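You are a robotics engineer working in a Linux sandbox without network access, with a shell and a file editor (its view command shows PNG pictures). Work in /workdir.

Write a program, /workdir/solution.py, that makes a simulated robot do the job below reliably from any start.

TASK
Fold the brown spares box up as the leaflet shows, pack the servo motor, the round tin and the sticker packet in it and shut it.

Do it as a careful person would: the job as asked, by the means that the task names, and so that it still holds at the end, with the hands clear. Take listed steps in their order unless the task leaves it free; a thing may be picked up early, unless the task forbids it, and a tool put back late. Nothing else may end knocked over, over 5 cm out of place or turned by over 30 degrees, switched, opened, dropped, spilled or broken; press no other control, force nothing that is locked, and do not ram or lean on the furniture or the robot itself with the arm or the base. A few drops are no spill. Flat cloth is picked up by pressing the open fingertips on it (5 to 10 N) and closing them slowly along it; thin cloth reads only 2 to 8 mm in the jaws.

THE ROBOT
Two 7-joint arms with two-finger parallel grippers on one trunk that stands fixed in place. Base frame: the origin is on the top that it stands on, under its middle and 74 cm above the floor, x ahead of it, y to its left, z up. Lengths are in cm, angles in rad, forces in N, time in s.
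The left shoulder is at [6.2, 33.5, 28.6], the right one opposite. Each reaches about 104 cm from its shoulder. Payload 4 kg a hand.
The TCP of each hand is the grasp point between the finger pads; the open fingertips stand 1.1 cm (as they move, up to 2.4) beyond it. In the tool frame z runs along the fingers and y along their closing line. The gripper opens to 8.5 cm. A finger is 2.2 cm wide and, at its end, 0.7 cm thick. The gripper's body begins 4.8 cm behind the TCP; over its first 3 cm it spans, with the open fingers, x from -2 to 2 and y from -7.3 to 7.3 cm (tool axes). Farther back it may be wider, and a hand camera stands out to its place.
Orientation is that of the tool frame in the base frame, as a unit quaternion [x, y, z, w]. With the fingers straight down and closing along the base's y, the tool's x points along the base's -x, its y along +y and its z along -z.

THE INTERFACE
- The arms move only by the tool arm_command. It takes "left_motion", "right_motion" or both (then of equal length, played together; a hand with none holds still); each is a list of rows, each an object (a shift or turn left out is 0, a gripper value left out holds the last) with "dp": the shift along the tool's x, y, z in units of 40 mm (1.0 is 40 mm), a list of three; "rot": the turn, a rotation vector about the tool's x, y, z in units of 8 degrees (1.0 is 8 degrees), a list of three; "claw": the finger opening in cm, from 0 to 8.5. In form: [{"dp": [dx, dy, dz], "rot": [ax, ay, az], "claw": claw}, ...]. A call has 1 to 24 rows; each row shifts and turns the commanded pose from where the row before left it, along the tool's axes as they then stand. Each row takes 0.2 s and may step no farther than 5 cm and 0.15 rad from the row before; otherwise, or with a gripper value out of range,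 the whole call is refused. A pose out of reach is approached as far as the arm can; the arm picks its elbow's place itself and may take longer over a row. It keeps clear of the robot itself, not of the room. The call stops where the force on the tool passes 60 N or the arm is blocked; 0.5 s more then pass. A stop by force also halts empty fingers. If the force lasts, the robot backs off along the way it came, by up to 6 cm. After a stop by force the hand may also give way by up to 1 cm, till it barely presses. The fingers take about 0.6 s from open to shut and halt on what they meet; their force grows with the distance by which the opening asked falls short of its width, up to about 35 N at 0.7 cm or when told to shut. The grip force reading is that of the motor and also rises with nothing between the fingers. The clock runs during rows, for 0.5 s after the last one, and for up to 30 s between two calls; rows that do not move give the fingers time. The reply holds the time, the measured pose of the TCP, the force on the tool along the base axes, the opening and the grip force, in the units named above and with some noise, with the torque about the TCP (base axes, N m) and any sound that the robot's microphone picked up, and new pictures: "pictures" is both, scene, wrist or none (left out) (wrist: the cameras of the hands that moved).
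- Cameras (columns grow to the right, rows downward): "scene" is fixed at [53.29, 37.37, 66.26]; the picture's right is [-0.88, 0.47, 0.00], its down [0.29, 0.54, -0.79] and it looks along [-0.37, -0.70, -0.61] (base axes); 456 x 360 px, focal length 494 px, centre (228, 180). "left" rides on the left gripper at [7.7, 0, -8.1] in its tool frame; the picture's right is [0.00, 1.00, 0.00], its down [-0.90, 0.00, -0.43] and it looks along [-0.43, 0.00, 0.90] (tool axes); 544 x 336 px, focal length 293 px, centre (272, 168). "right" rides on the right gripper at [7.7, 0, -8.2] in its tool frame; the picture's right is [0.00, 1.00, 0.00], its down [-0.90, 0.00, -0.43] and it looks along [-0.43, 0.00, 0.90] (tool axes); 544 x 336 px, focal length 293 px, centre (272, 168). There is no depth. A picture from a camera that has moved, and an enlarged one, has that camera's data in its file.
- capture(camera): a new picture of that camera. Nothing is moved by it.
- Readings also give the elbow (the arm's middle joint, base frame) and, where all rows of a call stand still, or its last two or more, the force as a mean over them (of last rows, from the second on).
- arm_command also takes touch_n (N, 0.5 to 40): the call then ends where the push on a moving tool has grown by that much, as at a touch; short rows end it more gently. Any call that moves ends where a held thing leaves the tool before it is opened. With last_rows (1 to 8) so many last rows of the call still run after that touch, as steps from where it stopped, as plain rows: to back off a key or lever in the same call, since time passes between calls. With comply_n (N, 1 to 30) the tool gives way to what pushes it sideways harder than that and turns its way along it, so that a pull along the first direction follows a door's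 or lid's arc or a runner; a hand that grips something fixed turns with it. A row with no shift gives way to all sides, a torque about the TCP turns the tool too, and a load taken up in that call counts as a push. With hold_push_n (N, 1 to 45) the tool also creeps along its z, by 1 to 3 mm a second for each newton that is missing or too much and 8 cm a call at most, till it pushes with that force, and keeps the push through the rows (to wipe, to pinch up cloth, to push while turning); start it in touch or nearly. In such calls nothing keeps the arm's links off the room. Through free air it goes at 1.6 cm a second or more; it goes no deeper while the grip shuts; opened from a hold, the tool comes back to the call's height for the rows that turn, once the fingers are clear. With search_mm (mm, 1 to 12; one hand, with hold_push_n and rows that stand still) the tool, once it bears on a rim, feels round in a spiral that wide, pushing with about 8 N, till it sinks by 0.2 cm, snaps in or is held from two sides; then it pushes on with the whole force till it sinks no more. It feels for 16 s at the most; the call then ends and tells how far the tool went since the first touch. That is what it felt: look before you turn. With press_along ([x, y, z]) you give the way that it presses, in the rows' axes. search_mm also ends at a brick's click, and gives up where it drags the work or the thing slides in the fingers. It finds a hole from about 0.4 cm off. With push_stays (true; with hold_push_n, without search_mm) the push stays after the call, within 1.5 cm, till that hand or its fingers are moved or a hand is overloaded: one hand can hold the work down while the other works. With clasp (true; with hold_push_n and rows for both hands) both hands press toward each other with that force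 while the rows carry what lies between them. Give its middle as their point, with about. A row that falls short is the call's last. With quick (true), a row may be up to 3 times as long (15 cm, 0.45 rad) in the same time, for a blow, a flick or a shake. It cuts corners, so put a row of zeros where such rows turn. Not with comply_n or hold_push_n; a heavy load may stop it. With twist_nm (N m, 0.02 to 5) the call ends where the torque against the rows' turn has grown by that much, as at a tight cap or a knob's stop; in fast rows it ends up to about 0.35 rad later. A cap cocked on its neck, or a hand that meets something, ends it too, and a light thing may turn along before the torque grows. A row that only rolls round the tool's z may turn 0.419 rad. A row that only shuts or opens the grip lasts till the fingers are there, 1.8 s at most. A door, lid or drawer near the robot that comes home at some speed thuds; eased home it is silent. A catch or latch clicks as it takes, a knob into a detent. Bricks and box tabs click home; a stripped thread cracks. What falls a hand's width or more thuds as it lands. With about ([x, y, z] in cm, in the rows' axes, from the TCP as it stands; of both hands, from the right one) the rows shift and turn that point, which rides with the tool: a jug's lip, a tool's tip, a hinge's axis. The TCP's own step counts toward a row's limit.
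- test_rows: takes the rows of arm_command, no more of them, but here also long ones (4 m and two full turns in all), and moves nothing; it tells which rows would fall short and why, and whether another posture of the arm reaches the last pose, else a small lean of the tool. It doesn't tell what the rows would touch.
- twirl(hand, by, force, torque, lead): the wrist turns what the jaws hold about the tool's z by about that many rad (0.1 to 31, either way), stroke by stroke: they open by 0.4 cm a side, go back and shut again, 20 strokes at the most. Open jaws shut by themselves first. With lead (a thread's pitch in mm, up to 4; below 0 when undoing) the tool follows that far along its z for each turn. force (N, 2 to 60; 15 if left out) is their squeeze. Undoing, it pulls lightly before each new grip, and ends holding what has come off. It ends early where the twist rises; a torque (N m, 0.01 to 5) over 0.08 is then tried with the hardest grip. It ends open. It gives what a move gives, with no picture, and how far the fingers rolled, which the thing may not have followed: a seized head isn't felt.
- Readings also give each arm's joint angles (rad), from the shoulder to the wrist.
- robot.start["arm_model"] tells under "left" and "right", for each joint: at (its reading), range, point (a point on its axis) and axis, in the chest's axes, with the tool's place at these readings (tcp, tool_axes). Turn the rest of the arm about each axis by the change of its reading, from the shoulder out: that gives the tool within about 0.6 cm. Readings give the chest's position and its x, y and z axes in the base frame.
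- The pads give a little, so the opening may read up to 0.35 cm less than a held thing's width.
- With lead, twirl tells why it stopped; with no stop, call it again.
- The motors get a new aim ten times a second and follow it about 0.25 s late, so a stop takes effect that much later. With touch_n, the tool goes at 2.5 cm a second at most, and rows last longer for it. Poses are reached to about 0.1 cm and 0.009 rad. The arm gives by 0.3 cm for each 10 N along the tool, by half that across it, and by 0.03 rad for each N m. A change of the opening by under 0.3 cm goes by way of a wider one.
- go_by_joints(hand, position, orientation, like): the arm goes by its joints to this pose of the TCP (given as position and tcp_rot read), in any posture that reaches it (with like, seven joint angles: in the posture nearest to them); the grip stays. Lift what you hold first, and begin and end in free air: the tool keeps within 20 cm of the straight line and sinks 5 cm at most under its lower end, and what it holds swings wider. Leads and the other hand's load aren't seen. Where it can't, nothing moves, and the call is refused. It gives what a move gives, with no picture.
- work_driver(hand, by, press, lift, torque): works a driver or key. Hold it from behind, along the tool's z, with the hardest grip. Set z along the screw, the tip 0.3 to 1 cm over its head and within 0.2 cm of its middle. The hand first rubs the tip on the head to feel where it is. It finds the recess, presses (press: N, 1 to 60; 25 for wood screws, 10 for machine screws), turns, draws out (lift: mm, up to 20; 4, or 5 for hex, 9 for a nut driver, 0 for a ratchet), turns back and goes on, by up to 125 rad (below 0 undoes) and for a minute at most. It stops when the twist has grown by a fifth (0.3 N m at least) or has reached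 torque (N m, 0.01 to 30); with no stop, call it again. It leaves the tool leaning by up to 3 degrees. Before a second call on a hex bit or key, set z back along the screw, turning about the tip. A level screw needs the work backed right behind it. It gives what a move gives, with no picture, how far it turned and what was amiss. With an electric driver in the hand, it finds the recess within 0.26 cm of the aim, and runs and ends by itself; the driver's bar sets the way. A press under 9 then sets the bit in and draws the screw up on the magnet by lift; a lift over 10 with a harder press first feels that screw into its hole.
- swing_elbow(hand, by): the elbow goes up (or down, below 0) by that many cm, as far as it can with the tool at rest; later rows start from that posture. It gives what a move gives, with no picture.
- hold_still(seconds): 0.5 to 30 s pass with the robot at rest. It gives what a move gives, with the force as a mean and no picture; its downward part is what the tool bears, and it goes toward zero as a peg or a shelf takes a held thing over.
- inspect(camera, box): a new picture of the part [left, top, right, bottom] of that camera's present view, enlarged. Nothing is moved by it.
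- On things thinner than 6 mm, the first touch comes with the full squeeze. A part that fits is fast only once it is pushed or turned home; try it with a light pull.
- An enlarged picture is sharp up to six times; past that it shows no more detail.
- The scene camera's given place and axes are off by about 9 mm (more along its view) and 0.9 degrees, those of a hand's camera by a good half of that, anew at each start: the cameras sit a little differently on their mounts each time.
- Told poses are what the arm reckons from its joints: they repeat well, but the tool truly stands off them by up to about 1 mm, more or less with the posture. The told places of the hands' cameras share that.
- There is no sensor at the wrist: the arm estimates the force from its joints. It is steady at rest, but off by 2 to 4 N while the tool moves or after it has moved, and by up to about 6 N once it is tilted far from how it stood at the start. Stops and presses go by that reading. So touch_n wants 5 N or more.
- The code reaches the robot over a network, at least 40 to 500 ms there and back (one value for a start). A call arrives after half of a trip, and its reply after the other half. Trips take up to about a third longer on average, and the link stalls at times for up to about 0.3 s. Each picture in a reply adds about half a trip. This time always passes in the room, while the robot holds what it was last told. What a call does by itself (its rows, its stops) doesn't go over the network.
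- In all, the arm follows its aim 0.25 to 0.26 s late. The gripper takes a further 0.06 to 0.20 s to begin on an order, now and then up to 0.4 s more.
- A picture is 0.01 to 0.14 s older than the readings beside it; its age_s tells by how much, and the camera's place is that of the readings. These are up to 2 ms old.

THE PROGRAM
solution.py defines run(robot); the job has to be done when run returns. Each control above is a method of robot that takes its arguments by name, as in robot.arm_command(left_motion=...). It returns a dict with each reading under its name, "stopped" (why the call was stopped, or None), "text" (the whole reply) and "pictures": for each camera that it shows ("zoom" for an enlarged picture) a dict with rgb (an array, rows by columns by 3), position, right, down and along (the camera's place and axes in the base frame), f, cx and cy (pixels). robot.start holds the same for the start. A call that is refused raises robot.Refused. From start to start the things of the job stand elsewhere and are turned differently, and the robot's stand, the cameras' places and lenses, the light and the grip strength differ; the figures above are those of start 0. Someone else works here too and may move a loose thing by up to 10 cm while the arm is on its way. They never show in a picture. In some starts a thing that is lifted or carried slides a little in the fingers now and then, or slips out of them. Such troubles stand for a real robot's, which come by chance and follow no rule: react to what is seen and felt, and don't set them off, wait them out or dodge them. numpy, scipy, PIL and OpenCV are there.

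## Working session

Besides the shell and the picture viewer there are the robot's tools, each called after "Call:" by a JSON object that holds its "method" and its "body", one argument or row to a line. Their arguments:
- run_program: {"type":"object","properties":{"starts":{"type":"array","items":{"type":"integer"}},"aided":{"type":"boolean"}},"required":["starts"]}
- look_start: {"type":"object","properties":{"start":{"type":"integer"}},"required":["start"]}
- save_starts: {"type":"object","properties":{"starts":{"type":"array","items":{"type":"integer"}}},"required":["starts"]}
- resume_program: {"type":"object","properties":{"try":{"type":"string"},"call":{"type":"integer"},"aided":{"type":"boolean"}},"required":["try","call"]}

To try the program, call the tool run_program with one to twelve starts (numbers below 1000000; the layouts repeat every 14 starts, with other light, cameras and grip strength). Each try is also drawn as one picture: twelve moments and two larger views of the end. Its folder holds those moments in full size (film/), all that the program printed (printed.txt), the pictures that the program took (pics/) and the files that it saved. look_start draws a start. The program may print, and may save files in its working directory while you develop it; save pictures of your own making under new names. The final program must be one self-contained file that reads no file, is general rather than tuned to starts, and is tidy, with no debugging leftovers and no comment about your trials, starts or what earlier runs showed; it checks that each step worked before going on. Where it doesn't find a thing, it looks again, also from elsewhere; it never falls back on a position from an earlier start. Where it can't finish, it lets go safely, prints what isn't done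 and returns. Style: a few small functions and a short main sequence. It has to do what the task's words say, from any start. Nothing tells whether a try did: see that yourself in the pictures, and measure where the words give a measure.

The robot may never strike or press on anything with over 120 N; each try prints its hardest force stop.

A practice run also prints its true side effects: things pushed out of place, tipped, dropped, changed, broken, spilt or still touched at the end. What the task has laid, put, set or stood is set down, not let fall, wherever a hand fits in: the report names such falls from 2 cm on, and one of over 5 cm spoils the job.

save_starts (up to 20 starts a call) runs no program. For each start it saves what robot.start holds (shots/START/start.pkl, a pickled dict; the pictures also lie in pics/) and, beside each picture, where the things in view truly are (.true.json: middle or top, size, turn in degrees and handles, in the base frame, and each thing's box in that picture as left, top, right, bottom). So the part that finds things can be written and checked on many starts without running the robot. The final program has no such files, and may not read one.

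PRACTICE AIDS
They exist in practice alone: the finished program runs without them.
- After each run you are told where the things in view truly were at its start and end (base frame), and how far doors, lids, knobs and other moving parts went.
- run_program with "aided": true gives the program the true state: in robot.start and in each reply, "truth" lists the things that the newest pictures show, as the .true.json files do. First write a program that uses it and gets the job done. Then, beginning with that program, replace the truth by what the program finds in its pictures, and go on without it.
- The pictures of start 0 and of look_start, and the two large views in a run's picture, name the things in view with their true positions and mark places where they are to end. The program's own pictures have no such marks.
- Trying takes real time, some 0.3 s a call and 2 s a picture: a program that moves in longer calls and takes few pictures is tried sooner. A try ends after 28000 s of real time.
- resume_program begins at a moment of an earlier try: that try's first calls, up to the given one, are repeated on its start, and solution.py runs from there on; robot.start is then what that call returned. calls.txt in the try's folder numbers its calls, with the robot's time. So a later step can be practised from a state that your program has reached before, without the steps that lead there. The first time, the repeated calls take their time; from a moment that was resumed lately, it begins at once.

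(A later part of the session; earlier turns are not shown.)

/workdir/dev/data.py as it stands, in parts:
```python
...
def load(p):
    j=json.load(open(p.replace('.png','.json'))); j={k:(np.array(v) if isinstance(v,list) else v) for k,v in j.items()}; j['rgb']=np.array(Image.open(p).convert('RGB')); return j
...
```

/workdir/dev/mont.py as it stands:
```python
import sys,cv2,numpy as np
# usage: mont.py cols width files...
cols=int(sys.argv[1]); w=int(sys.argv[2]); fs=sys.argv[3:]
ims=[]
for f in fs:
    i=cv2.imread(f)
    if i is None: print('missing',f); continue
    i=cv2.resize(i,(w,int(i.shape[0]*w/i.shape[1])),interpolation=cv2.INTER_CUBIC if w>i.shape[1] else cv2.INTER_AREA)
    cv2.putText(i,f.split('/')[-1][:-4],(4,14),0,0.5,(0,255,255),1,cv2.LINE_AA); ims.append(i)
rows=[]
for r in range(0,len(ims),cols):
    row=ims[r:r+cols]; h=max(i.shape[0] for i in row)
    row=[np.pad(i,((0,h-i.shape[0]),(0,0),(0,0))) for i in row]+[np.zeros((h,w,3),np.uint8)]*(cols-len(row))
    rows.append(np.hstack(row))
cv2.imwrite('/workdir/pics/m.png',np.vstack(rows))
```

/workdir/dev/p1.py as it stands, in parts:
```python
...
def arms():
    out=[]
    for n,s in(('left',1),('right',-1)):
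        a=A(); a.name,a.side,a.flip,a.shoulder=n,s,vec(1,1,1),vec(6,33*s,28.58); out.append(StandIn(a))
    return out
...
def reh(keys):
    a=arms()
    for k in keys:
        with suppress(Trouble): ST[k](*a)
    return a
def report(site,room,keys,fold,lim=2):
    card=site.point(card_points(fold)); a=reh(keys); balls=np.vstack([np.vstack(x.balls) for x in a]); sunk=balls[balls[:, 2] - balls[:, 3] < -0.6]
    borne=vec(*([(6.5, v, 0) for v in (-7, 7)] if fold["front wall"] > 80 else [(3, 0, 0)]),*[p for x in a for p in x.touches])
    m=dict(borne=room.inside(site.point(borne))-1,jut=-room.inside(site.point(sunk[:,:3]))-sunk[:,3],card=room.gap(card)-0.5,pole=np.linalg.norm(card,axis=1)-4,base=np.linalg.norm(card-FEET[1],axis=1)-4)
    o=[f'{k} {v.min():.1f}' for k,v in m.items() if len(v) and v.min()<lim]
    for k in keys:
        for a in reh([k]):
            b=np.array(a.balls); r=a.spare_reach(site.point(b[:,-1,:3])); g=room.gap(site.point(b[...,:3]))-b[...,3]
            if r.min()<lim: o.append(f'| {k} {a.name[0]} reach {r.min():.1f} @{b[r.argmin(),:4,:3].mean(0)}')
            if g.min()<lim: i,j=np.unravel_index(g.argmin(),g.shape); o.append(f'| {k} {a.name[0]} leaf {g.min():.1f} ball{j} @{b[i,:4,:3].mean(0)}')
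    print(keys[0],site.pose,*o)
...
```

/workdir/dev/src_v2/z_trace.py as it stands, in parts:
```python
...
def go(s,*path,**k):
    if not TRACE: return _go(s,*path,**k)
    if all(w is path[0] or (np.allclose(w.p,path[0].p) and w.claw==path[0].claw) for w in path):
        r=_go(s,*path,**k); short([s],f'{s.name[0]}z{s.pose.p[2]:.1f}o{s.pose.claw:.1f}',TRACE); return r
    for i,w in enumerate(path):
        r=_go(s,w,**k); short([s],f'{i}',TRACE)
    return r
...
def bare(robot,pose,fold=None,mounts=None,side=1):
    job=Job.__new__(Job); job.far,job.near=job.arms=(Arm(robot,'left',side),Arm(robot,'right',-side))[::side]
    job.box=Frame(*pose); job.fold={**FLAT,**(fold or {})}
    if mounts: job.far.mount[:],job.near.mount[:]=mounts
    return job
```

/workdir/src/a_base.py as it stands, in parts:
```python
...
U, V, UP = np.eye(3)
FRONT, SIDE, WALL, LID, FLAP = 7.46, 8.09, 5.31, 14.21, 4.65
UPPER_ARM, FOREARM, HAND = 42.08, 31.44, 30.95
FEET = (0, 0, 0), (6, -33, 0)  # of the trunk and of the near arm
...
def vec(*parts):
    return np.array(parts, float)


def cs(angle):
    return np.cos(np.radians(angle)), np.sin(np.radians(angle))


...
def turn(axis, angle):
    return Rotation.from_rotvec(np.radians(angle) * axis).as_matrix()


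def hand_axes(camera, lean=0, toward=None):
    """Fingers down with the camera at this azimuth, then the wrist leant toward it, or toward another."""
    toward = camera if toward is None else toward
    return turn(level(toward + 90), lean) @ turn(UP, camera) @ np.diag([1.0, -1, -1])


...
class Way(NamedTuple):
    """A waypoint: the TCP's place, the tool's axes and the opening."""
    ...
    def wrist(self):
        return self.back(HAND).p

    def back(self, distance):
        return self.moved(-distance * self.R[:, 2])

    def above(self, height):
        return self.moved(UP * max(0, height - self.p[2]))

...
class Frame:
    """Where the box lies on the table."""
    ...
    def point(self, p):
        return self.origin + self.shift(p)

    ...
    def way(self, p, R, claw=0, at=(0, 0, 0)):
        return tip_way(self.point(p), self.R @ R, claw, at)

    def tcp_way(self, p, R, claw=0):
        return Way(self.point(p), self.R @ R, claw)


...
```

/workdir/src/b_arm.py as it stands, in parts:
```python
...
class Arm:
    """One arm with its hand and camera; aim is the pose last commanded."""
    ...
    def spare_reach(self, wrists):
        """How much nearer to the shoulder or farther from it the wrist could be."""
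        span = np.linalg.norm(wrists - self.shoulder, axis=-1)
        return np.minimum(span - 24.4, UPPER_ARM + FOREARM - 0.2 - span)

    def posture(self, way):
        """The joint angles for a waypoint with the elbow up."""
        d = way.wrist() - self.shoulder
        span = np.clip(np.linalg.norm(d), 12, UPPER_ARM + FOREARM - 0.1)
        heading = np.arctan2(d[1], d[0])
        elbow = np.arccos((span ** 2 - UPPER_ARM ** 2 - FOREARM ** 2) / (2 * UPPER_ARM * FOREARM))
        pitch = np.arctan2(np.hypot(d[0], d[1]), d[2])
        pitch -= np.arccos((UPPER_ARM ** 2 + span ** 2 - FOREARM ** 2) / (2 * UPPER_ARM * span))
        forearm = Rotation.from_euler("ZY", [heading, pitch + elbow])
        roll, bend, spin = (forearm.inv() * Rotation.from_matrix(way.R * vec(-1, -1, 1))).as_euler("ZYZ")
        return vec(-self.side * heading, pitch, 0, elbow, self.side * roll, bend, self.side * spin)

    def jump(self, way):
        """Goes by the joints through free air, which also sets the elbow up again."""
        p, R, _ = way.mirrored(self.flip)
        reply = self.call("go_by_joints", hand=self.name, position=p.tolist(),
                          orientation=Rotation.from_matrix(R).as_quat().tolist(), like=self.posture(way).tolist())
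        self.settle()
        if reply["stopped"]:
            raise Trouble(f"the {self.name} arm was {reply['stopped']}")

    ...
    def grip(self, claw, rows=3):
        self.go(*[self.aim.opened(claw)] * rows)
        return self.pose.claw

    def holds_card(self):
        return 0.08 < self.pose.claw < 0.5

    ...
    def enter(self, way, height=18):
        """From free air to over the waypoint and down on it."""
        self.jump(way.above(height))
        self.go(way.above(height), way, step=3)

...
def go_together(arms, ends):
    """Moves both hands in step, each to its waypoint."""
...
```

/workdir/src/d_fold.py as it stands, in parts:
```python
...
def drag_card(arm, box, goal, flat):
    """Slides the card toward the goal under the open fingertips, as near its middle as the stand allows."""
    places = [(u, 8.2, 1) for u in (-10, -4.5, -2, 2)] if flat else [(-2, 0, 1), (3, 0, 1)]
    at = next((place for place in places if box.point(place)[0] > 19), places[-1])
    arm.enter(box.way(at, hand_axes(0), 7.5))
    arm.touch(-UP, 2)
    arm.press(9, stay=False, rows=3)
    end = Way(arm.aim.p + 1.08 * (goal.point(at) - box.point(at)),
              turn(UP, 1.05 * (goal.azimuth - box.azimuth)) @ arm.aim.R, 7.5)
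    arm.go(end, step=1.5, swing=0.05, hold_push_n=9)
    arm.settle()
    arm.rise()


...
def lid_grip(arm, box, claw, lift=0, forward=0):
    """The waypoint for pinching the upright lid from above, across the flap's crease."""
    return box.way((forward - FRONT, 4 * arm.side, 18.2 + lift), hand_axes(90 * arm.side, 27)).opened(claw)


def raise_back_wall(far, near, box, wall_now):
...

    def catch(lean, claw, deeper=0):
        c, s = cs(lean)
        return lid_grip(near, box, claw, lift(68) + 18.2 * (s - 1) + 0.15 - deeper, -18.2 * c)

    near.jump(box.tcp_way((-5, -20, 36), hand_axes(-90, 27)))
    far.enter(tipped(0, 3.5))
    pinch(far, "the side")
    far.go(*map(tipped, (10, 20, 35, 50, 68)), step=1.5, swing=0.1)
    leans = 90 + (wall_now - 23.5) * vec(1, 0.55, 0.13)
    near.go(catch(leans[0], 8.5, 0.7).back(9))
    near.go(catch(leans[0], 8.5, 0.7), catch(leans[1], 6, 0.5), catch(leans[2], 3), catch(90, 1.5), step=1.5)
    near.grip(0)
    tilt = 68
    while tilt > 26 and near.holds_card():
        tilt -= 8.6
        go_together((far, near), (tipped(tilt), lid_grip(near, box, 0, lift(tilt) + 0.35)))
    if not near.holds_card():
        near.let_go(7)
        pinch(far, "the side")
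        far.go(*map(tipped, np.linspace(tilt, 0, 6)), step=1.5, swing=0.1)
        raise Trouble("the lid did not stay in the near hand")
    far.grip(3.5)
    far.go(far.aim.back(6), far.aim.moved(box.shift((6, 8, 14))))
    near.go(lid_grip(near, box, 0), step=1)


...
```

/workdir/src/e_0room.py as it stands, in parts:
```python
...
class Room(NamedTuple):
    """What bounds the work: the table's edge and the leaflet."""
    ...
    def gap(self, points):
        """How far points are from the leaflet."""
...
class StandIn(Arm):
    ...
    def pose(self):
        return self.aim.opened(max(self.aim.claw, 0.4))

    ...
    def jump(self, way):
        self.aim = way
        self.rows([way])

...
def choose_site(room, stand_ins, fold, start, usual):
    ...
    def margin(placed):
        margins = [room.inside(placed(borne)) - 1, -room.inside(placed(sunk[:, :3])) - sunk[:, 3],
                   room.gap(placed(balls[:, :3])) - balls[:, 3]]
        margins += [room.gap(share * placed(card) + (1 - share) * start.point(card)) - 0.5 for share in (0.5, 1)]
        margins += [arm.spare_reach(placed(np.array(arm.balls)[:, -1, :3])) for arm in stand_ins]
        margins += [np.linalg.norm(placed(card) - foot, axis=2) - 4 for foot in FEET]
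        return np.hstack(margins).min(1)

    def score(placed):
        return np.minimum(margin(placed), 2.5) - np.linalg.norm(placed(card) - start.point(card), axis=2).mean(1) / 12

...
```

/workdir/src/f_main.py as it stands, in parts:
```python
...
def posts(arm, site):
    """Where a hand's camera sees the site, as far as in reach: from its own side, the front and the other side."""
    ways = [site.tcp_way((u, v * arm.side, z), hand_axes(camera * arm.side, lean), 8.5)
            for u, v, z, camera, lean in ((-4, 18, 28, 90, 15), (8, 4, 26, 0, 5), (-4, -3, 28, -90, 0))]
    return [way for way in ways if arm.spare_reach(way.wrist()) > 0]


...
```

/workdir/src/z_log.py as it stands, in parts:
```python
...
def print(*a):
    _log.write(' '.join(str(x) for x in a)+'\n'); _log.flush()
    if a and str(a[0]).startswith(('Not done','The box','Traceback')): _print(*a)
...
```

```bash
cd /workdir; cat > src/z_x.py <<'E'
def _run(robot):
    job=bare(robot,(33.1,-21.4,-13.7),side=-1); far,near=job.arms; box=job.box
    _n=Arm.note
    def note(s,r):
        _n(s,r)
        if s is far: print(r['time_s'],s.pose.p,'elbow',vec(*r[s.name+'_elbow'])*s.flip,np.round(r[s.name+'_joint angles'],2).tolist())
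    Arm.note=note
    near.jump(posts(near,box)[0]); far.jump(posts(far,box)[0])
    def lift(tilt): return 2 * FRONT * cs(tilt)[1]
    def tipped(tilt, claw=0):
        R = turn(V, tilt)
        p = vec(-FRONT, 0, lift(tilt) + 0.02 * min(tilt, 10)) + R @ vec(FRONT + 2, 8.1, 4.3)
        return box.tcp_way(p, R @ hand_axes(180, 22), claw)
    print(far.posture(tipped(0).above(18)).round(2).tolist())
    far.enter(tipped(0,3.5))
    try:
        for t in (10,20,35,50,58,68): far.go(tipped(t),step=1.5,swing=0.1); print(t,far.posture(tipped(t)).round(2).tolist())
    finally: robot.capture(camera='scene')
E
dev/mk.sh src/[a-f]_*.py src/z_log.py src/z_trace.py src/z_x.py
```

```text
(no output)
```

Call:
{"method": "run_program", "body": {
  "starts": [8]
}}

```text
start 8: the program ran to its end; ended at 43 s after 13 calls; force stops 0; side effects: spares leaflet is still touched; picture: runs/064_start8/film.png
truly, at the start (base frame, cm): brown spares box middle [19.9, 16.3, 0.1], turned 140.0 degrees; servo motor middle [20.5, 42.2, 1.0], turned 19.0 degrees; brown spares box inside top [19.8, 16.2, 0.2], turned 140.0 degrees; round tin middle [42.2, 27.6, 1.0], turned 11.0 degrees; sticker packet middle [34.4, 35.1, 0.9], turned 19.0 degrees; leaflet middle [34.3, -7.0, 13.8], turned -139.0 degrees; brown spares box left side middle [28.1, 9.4, 0.1], turned to -0.0 degrees (shut 90.0, open 0.0); brown spares box left back ear middle [21.6, 1.7, 0.1], turned to 0.0 degrees (shut 90.0, open 0.0); brown spares box left front ear middle [34.6, 17.1, 0.1], turned to -0.0 degrees (shut 90.0, open 0.0); brown spares box left lid wing middle [14.3, -5.5, 0.1], turned to 0.0 degrees (shut 90.0, open 0.0); brown spares box back wall middle [13.4, 8.6, 0.1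], turned to -0.0 degrees (shut 90.0, open 0.0); brown spares box front wall middle [26.4, 24.0, 0.1], turned to -0.0 degrees (shut 90.0, open 0.0); brown spares box wall top middle [28.3, 26.2, 0.1], turned to -0.0 degrees (shut 90.0, open 0.0); brown spares box inner wall middle [30.1, 28.4, 0.1], turned to -0.0 degrees (shut 90.0, open 0.0); brown spares box lid middle [7.1, 1.1, 0.1], turned to 0.0 degrees (shut 90.0, open 0.0); brown spares box right front ear middle [18.2, 31.0, 0.1], turned to -0.0 degrees (shut 90.0, open 0.0)
truly, at the end (base frame, cm): brown spares box middle [19.9, 16.3, 0.1], turned 140.0 degrees; servo motor middle [20.5, 42.2, 1.0], turned 19.0 degrees; brown spares box inside top [19.8, 16.2, 0.2], turned 140.0 degrees; round tin middle [42.2, 27.6, 1.0], turned 11.0 degrees; sticker packet middle [34.4, 35.1, 0.9], turned 19.0 degrees; brown spares box left front ear middle [34.6, 17.1, 0.1], turned to -0.0 degrees (shut 90.0, open 0.0); brown spares box left side middle [28.1, 9.4, 0.1], turned to -0.0 degrees (shut 90.0, open 0.0); brown spares box front wall middle [26.4, 24.0, 0.1], turned to -0.0 degrees (shut 90.0, open 0.0); brown spares box wall top middle [28.3, 26.2, 0.1], turned to -0.0 degrees (shut 90.0, open 0.0); brown spares box inner wall middle [30.1, 28.4, 0.1], turned to -0.0 degrees (shut 90.0, open 0.0); leaflet middle [34.3, -7.0, 13.8], turned -139.0 degrees; brown spares box left back ear middle [21.6, 1.7, 0.1], turned to 0.0 degrees (shut 90.0, open 0.0); brown spares box back wall middle [13.4, 8.6, 0.1], turned to -0.0 degrees (shut 90.0, open 0.0); brown spares box right front ear middle [18.2, 31.0, 0.1], turned to -0.0 degrees (shut 90.0, open 0.0); brown spares box right side middle [11.7, 23.2, 0.1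], turned to -0.0 degrees (shut 90.0, open 0.0); brown spares box left lid wing middle [14.3, -5.5, 0.1], turned to 0.0 degrees (shut 90.0, open 0.0)
truly, parts that move: brown spares box left side turns from 90 (shut) to 0 (open) degrees: -0 at the start, -0 to -0 on the way, -0 at the end; brown spares box left back ear turns from 90 (shut) to 0 (open) degrees: 0 at the start, 0 to 0 on the way, 0 at the end; brown spares box left front ear turns from 90 (shut) to 0 (open) degrees: -0 at the start, -0 to -0 on the way, -0 at the end; brown spares box left lid wing turns from 90 (shut) to 0 (open) degrees: 0 at the start, 0 to 0 on the way, 0 at the end; brown spares box back wall turns from 90 (shut) to 0 (open) degrees: -0 at the start, -0 to -0 on the way, -0 at the end; brown spares box front wall turns from 90 (shut) to 0 (open) degrees: -0 at the start, -0 to -0 on the way, -0 at the end; brown spares box wall top turns from 90 (shut) to 0 (open) degrees: -0 at the start, -0 to -0 on the way, -0 at the end; brown spares box inner wall turns from 90 (shut) to 0 (open) degrees: -0 at the start, -0 to -0 on the way, -0 at the end
Traceback (most recent call last):
  File "solution.py", line 1351, in run
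    try: _run(Spy(robot))
         ~~~~^^^^^^^^^^^^
  File "solution.py", line 1399, in _run
    for t in (10,20,35,50,58,68): far.go(tipped(t),step=1.5,swing=0.1); print(t,far.posture(tipped(t)).round(2).tolist())
                                  ~~~~~~^^^^^^^^^^^^^^^^^^^^^^^^^^^^^^
  File "solution.py", line 1371, in go
    if not TRACE: return _go(s,*path,**k)
                         ~~~^^^^^^^^^^^^^
  File "solution.py", line 210, in go
    raise Trouble(f"a move was {stopped}")
<run_path>.Trouble: a move was stopped in row 2 (right hand): the arm was blocked (upper arm on something outside); the commanded pose is now the measured one
```

```bash
cd /workdir; cat $(ls -d runs/[0-9]* | tail -1)/log.txt
```

```text
21.1 [33.5 -3.  28. ] elbow [14.5 25.6 69.1] [0.77, 0.27, 0.0, 1.66, -0.26, 1.08, -1.98]
[1.15, 0.56, 0.0, 1.6, 0.43, 0.79, 1.95]
33.2 [ 36.9 -14.   18. ] elbow [16.3 13.2 64.3] [1.11, 0.56, -0.05, 1.61, 0.47, 0.79, 1.92]
35.1 [ 37.  -14.    4.3] elbow [17.2  5.3 58.3] [1.2, 0.79, 0.09, 1.72, 0.55, 0.47, 1.76]
36.3 [ 37.5 -14.1   5.4] elbow [23.4  8.2 57.8] [0.98, 0.8, -0.14, 1.56, 0.41, 0.68, 2.01]
10 [1.06, 0.8, 0.0, 1.57, 0.25, 0.65, 2.12]
37.3 [ 37.8 -14.2   6.2] elbow [27.7  9.6 56. ] [0.84, 0.87, -0.27, 1.39, 0.3, 0.9, 2.18]
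20 [0.99, 0.84, 0.0, 1.39, 0.03, 0.88, 2.37]
38.6 [ 37.7 -14.2   6.9] elbow [32.5  9.5 51.2] [0.74, 1.01, -0.37, 1.09, 0.18, 1.25, 2.34]
35 [0.9, 0.97, 0.0, 1.11, -0.15, 1.24, 2.54]
39.8 [ 36.9 -14.    7.3] elbow [35.9  8.2 44.8] [0.71, 1.18, -0.43, 0.79, 0.08, 1.59, 2.41]
50 [0.84, 1.14, 0.0, 0.8, -0.27, 1.61, 2.58]
40.9 [ 36.3 -13.8   7.1] elbow [37.1  7.3 40.4] [0.71, 1.29, -0.45, 0.61, 0.04, 1.77, 2.43]
58 [0.82, 1.26, 0.0, 0.62, -0.34, 1.8, 2.58]
[12] stopped in row 2 (right hand): the arm was blocked (upper arm on something outside); the commanded p
42.9 [ 36.5 -13.6   9.7] elbow [37.5  6.9 38.2] [0.71, 1.35, -0.47, 0.44, 0.0, 1.95, 2.43]
Traceback (most recent call last):
  File "solution.py", line 1351, in run
    try: _run(Spy(robot))
         ~~~~^^^^^^^^^^^^
  File "solution.py", line 1399, in _run
    for t in (10,20,35,50,58,68): far.go(tipped(t),step=1.5,swing=0.1); print(t,far.posture(tipped(t)).round(2).tolist())
                                  ~~~~~~^^^^^^^^^^^^^^^^^^^^^^^^^^^^^^
  File "solution.py", line 1371, in go
    if not TRACE: return _go(s,*path,**k)
                         ~~~^^^^^^^^^^^^^
  File "solution.py", line 210, in go
    raise Trouble(f"a move was {stopped}")
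<run_path>.Trouble: a move was stopped in row 2 (right hand): the arm was blocked (upper arm on something outside); the commanded pose is now the measured one
```

```bash
cd /workdir; ls runs/064_start8/pics runs/064_start8/film; python3 dev/mont.py 2 800 $(ls runs/064_start8/pics/0[01]*_scene.png | tail -1) $(ls runs/064_start8/film/* | tail -4 | head -1); python3 - <<'E'
import pickle,json,glob
for t in json.load(open('/workdir/shots/8/pics/000_scene.true.json')) if True else []:
    if isinstance(t,dict) and t['name']=='leaflet': print(t)
D=pickle.load(open('/workdir/shots/8/start.pkl','rb'))
for j in D['arm_model']['right']['joints'] if 'joints' in D['arm_model']['right'] else [D['arm_model']['right']]: print(j)
E
```

```text
runs/064_start8/film:
00_0s.png
01_8s.png
02_8s.png
03_21s.png
04_21s.png
05_33s.png
06_33s.png
07_39s.png
08_39s.png
09_43s.png
10_43s.png
11_43s.png

runs/064_start8/pics:
000_left.json
000_left.png
000_right.json
000_right.png
000_scene.json
000_scene.png
017_scene.json
017_scene.png
{'at': [0.80198, 0.41225, -0.02583, 1.50098, 0.01047, 1.22958, 2.31274], 'range': [[-3.05433, 3.05433], [-2.19911, 2.19911], [-3.05433, 3.05433], [0.03491, 2.53073], [-3.05433, 3.05433], [-2.04204, 2.04204], [-3.05433, 3.05433]], 'point': [[6.0, -33.0, -12.83], [6.39, -33.37, 0.0], [12.71, -27.76, 19.28], [18.1, -21.27, 38.56], [30.89, -6.36, 31.57], [37.61, 1.02, 28.02], [37.58, 1.02, 11.27]], 'axis': [[0.0, 0.0, 1.0], [-0.7187, 0.6953, 0.0], [-0.2786, -0.288, -0.9162], [-0.735, 0.678, 0.0104], [-0.6361, -0.6948, 0.3357], [-0.7374, 0.6754, 0.0006], [0.0012, 0.0005, 1.0]], 'slides': [False, False, False, False, False, False, False], 'tcp': [37.56, 1.01, -2.93], 'tool_axes': [[-1.0, -0.0004, 0.0012], [-0.0004, 1.0, -0.0005], [-0.0012, -0.0005, -1.0]]}
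```

View /workdir/pics/m.png

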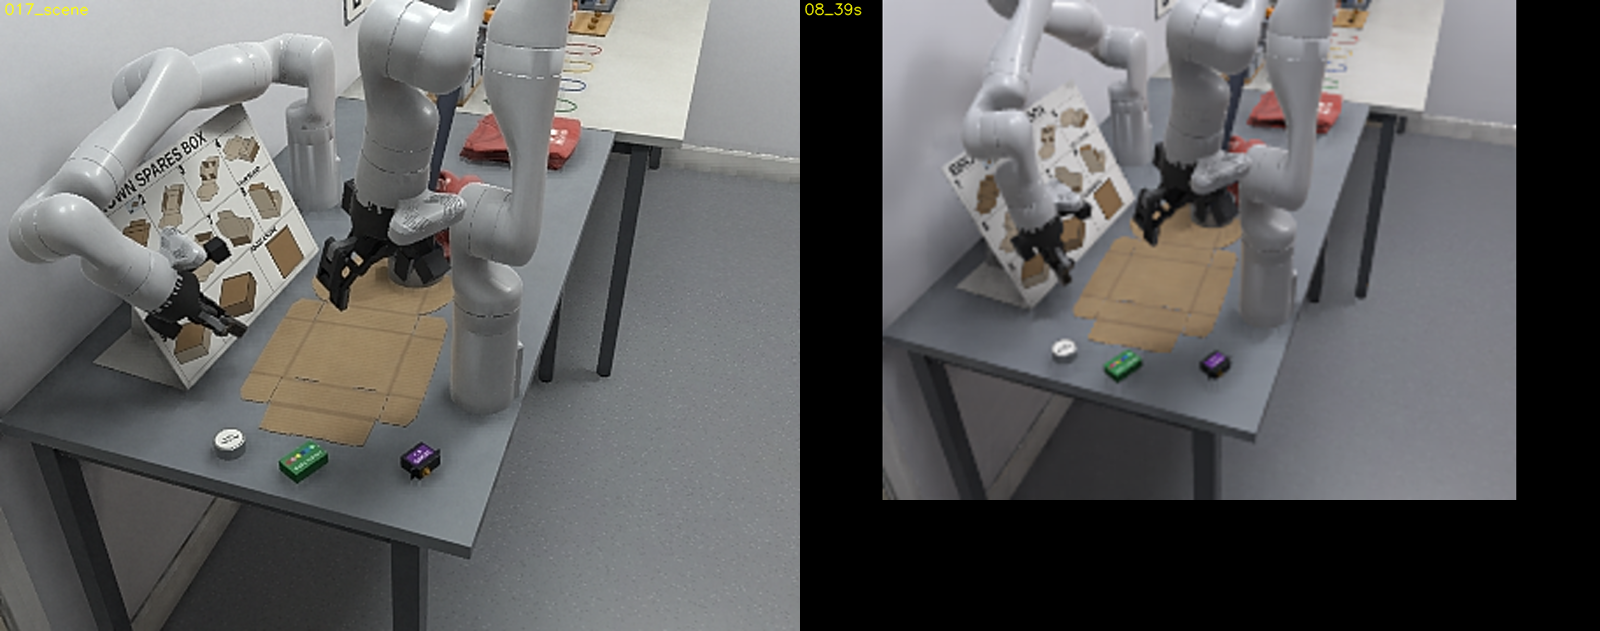

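```bash
cd /workdir/runs; ls -ld --time-style=full-iso 04[6-9]* 05* 06* | awk '{print $7,$9}' | cut -c1-8,19- | tr '\n' ';'; echo; ls -l --time-style=full-iso ../dev/*.py ../dev/src_v1/a_base.py | awk '{print substr($7,1,8),$9}' | sort | tail -22 | tr '\n' ';'
```

```text
01:21:54 046_start14;01:24:25 047_start14;01:54:15 048_start14;02:19:32 049_start19;02:18:12 049_start20;02:19:45 049_start23;02:18:16 049_start26;02:12:26 049_start28;02:19:07 049_start29;02:40:16 050_start28;02:43:44 051_start28;03:17:58 052_start28;03:45:16 053_start17;03:37:06 053_start18;03:46:57 053_start21;03:48:40 053_start24;03:47:05 053_start25;03:48:26 053_start27;03:49:45 053_start42;04:06:28 054_start18;04:09:55 055_start18;04:12:46 056_start18;04:15:34 057_start18;04:16:30 058_start22;04:20:17 059_start8;04:28:26 060_start22;04:28:34 060_start36;04:28:27 060_start50;04:28:32 060_start8;04:38:26 062_start8;05:26:23 063_start8;05:29:32 064_start8;
04:41:04 ../dev/t7.py;04:43:04 ../dev/p2.py;04:44:53 ../dev/p1.py;04:48:21 ../dev/p3.py;15:34:15 ../dev/e1.py;15:35:19 ../dev/e2.py;15:36:31 ../dev/mont.py;15:36:56 ../dev/ortho.py;15:38:55 ../dev/e3.py;15:41:33 ../dev/e4.py;15:41:33 ../dev/lib0.py;15:57:38 ../dev/e6.py;16:01:48 ../dev/e5.py;16:17:40 ../dev/e7.py;16:24:23 ../dev/e8.py;17:49:43 ../dev/lib.py;17:58:09 ../dev/e9.py;18:06:24 ../dev/kin.py;18:56:42 ../dev/e10.py;19:05:56 ../dev/st.py;19:06:15 ../dev/e11.py;19:42:36 ../dev/dry.py;
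```

```bash
cd /workdir; python3 - <<'E'
def sub(path, old, new):
    s=open(path).read(); assert s.count(old)==1,(path,old,s.count(old)); open(path,'w').write(s.replace(old,new))
def between(path,a,b,new):
    s=open(path).read(); i=s.index(a); j=s.index(b,i) if b else len(s); open(path,'w').write(s[:i]+new+s[j:])
p='src/b_arm.py'
between(p,'    def posture(self, way):','    def jump','''    def elbow_up(self, wrists):
        """The upper arm's heading and pitch and the elbow's bend that put the wrist there, in rad."""
        x, y, z = np.moveaxis(wrists - self.shoulder, -1, 0)
        span = np.clip(np.linalg.norm([x, y, z], axis=0), 12, UPPER_ARM + FOREARM - 0.1)
        rise = np.arccos((UPPER_ARM ** 2 + span ** 2 - FOREARM ** 2) / (2 * UPPER_ARM * span))
        elbow = np.arccos((span ** 2 - UPPER_ARM ** 2 - FOREARM ** 2) / (2 * UPPER_ARM * FOREARM))
        return np.arctan2(y, x), np.arctan2(np.hypot(x, y), z) - rise, elbow

    def upper_arm(self, wrists):
        """The middle of the upper arm."""
        heading, pitch, _ = self.elbow_up(wrists)
        direction = np.sin(pitch) * np.cos(heading), np.sin(pitch) * np.sin(heading), np.cos(pitch)
        return self.shoulder + UPPER_ARM / 2 * np.stack(direction, -1)

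    def posture(self, way):
        """The joint angles for a waypoint with the elbow up."""
        heading, pitch, elbow = self.elbow_up(way.wrist())
        forearm = Rotation.from_euler("ZY", [heading, pitch + elbow])
        roll, bend, spin = (forearm.inv() * Rotation.from_matrix(way.R * vec(-1, -1, 1))).as_euler("ZYZ")
        return vec(-self.side * heading, pitch, 0, elbow, self.side * roll, bend, self.side * spin)

''')
E
cat > dev/p4.py <<'E'
exec(open('/workdir/dev/p1.py').read().split("if __name__")[0])
box=Frame(33.1,-21.4,-13.7); far=arms()[0]; room=Room(None,Frame(34.3,7,-131))
def lift(tilt): return 2 * FRONT * cs(tilt)[1]
def tipped(tilt, claw=0):
    R = turn(V, tilt)
    p = vec(-FRONT, 0, lift(tilt) + 0.02 * min(tilt, 10)) + R @ vec(FRONT + 2, 8.1, 4.3)
    return box.tcp_way(p, R @ hand_axes(180, 22), claw)
for t in (35,50,58,63,66,68): w=tipped(t).wrist(); print(t,far.spare_reach(w),room.gap(far.upper_arm(w)))
for k,pose in (('be-',(39.8,-26.9,-27.1)),('lock',(37.6,-24.6,-19.8)),('fe+',(39.9,-26.9,-26.7)),('crease',(39.3,-29.5,-27.9)),('side+',(39,-31,-39.8)),('straight',(38.2,-30.6,-31.1)),('shut',(38.5,-22.5,-6)),('wing+',(33,-21,-12)),('flap',(33,-21,-12))):
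    a=reh([k])[0]; w=Frame(*pose).point(np.array(a.balls)[:,-1,:3]); print(k,a.spare_reach(w).min().round(1),room.gap(a.upper_arm(w)).min().round(1))
E
python3 dev/p4.py
```

```text
35 10.592084064597962 20.69350103157559
50 5.481740925842672 16.843626237068477
58 3.200676958388115 14.380831128977064
63 1.9418578135309446 12.67855560093347
66 1.2480173314782093 11.577742534853353
68 0.8107277360853402 10.794655578633003
be- 4.8 16.5
lock 1.8 18.6
fe+ 19.1 26.1
crease 10.2 23.0
side+ 2.8 13.4
straight 7.1 18.1
shut 1.4 11.1
wing+ 11.9 23.5
flap 13.2 23.2
```

```bash
cd /workdir; python3 - <<'E'
def sub(path, old, new):
    s=open(path).read(); assert s.count(old)==1,(path,old,s.count(old)); open(path,'w').write(s.replace(old,new))
def between(path,a,b,new):
    s=open(path).read(); i=s.index(a); j=s.index(b,i) if b else len(s); open(path,'w').write(s[:i]+new+s[j:])
p='src/e_0room.py'
sub(p,'''        margins += [arm.spare_reach(placed(np.array(arm.balls)[:, -1, :3])) for arm in stand_ins]
        margins += [np.linalg.norm(placed(card) - foot, axis=2) - 4 for foot in FEET]
''','''        margins += [np.linalg.norm(placed(card) - foot, axis=2) - 4 for foot in FEET]
        for arm in stand_ins:
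            wrists = placed(np.array(arm.balls)[:, -1, :3])
            margins += [arm.spare_reach(wrists), room.gap(arm.upper_arm(wrists)) - 12]
''')
p='src/d_fold.py'
sub(p,'lift(68) + 18.2 * (s - 1)','lift(59) + 18.2 * (s - 1)')
sub(p,'(10, 20, 35, 50, 68)','(10, 20, 35, 50, 59)')
between(p,'    leans = 90 +','    if not near.holds_card():\n        near.let_go','''    leans = 90 + (wall_now - 32.5) * vec(1, 0.6, 0.12)
    near.go(catch(leans[0], 8.5, 0.7).back(9))
    near.go(catch(leans[0], 8.5, 0.7), catch(leans[1], 6.5, 0.5), catch(leans[2], 3), catch(90, 1.5), step=1.5)
    near.grip(0)
    tilt = 59
    while tilt > 26 and near.holds_card():
        tilt -= 8.5
        go_together((far, near), (tipped(tilt), lid_grip(near, box, 0, lift(tilt) + 0.35)))
''')
sub(p,'''    end = Way(arm.aim.p + 1.08 * (goal.point(at) - box.point(at)),
              turn(UP, 1.05 * (goal.azimuth - box.azimuth)) @ arm.aim.R, 7.5)''','''    shift, twist = goal.point(at) - box.point(at), goal.azimuth - box.azimuth
    end = Way(arm.aim.p + 1.08 * shift + np.clip(shift / 2, -0.2, 0.2),
              turn(UP, 1.03 * twist + np.clip(1.5 * twist, -3.2, 3.2)) @ arm.aim.R, 7.5)''')
sub(p,'''    """Slides the card toward the goal under the open fingertips, as near its middle as the stand allows."""''','''    """Slides the card toward the goal under the open fingertips, a little too far since they slip and give."""''')
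sub('dev/p1.py',"            if g.min()<lim:","            u=room.gap(a.upper_arm(site.point(b[:,-1,:3])))-12\n            if u.min()<lim: o.append(f'| {k} {a.name[0]} upper {u.min():.1f} @{b[u.argmin(),:4,:3].mean(0)}')\n            if g.min()<lim:")
E
python3 dev/p1.py | tail -11
```

```text
side+ [ 38.5 -31.5 -38. ] borne 1.3 | side+ l upper 1.9 @[ 0.  15.5  2.3] | side+ l leaf 1.1 ball8 @[ 0.  15.5  2.3] | side+ r reach 1.4 @[-0.  -3.4  2. ]
side- [ 38.5 -31.5 -38. ] borne 1.3 | side- r reach 0.9 @[  0.  -10.6   4.1]
be+ [ 36.  -28.5 -36. ]
be- [ 40. -27. -24.]
fe+ [ 40. -27. -24.]
fe- [ 40. -27. -24.]
straight [ 37. -31. -34.] | straight r reach 2.5 @[ 1.5 -9.5  4.9]
crease [ 39.5 -29.  -24. ]
lock [ 37.5 -24.  -18. ]
raise [ 33.5 -22.  -14. ] card 2.1 base 1.1 | raise l reach 2.1 @[0.5 8.1 6.3] | raise l upper 1.2 @[0.5 8.1 6.3] | raise r reach 1.1 @[-7.5 -4.6 19.4] | wing+ l leaf 1.0 ball8 @[-1.5 18.  22.6] | wing+ r reach 1.1 @[-7.5 -4.6 19.4]
shut [ 38.  -22.5  -2. ] borne 1.5 card 0.7 | shut l upper 0.7 @[5.7 1.7 8. ] | shut l leaf 1.0 ball6 @[5.7 1.7 8. ] | shut r reach 0.8 @[-10.4  -3.5   7.5]
```

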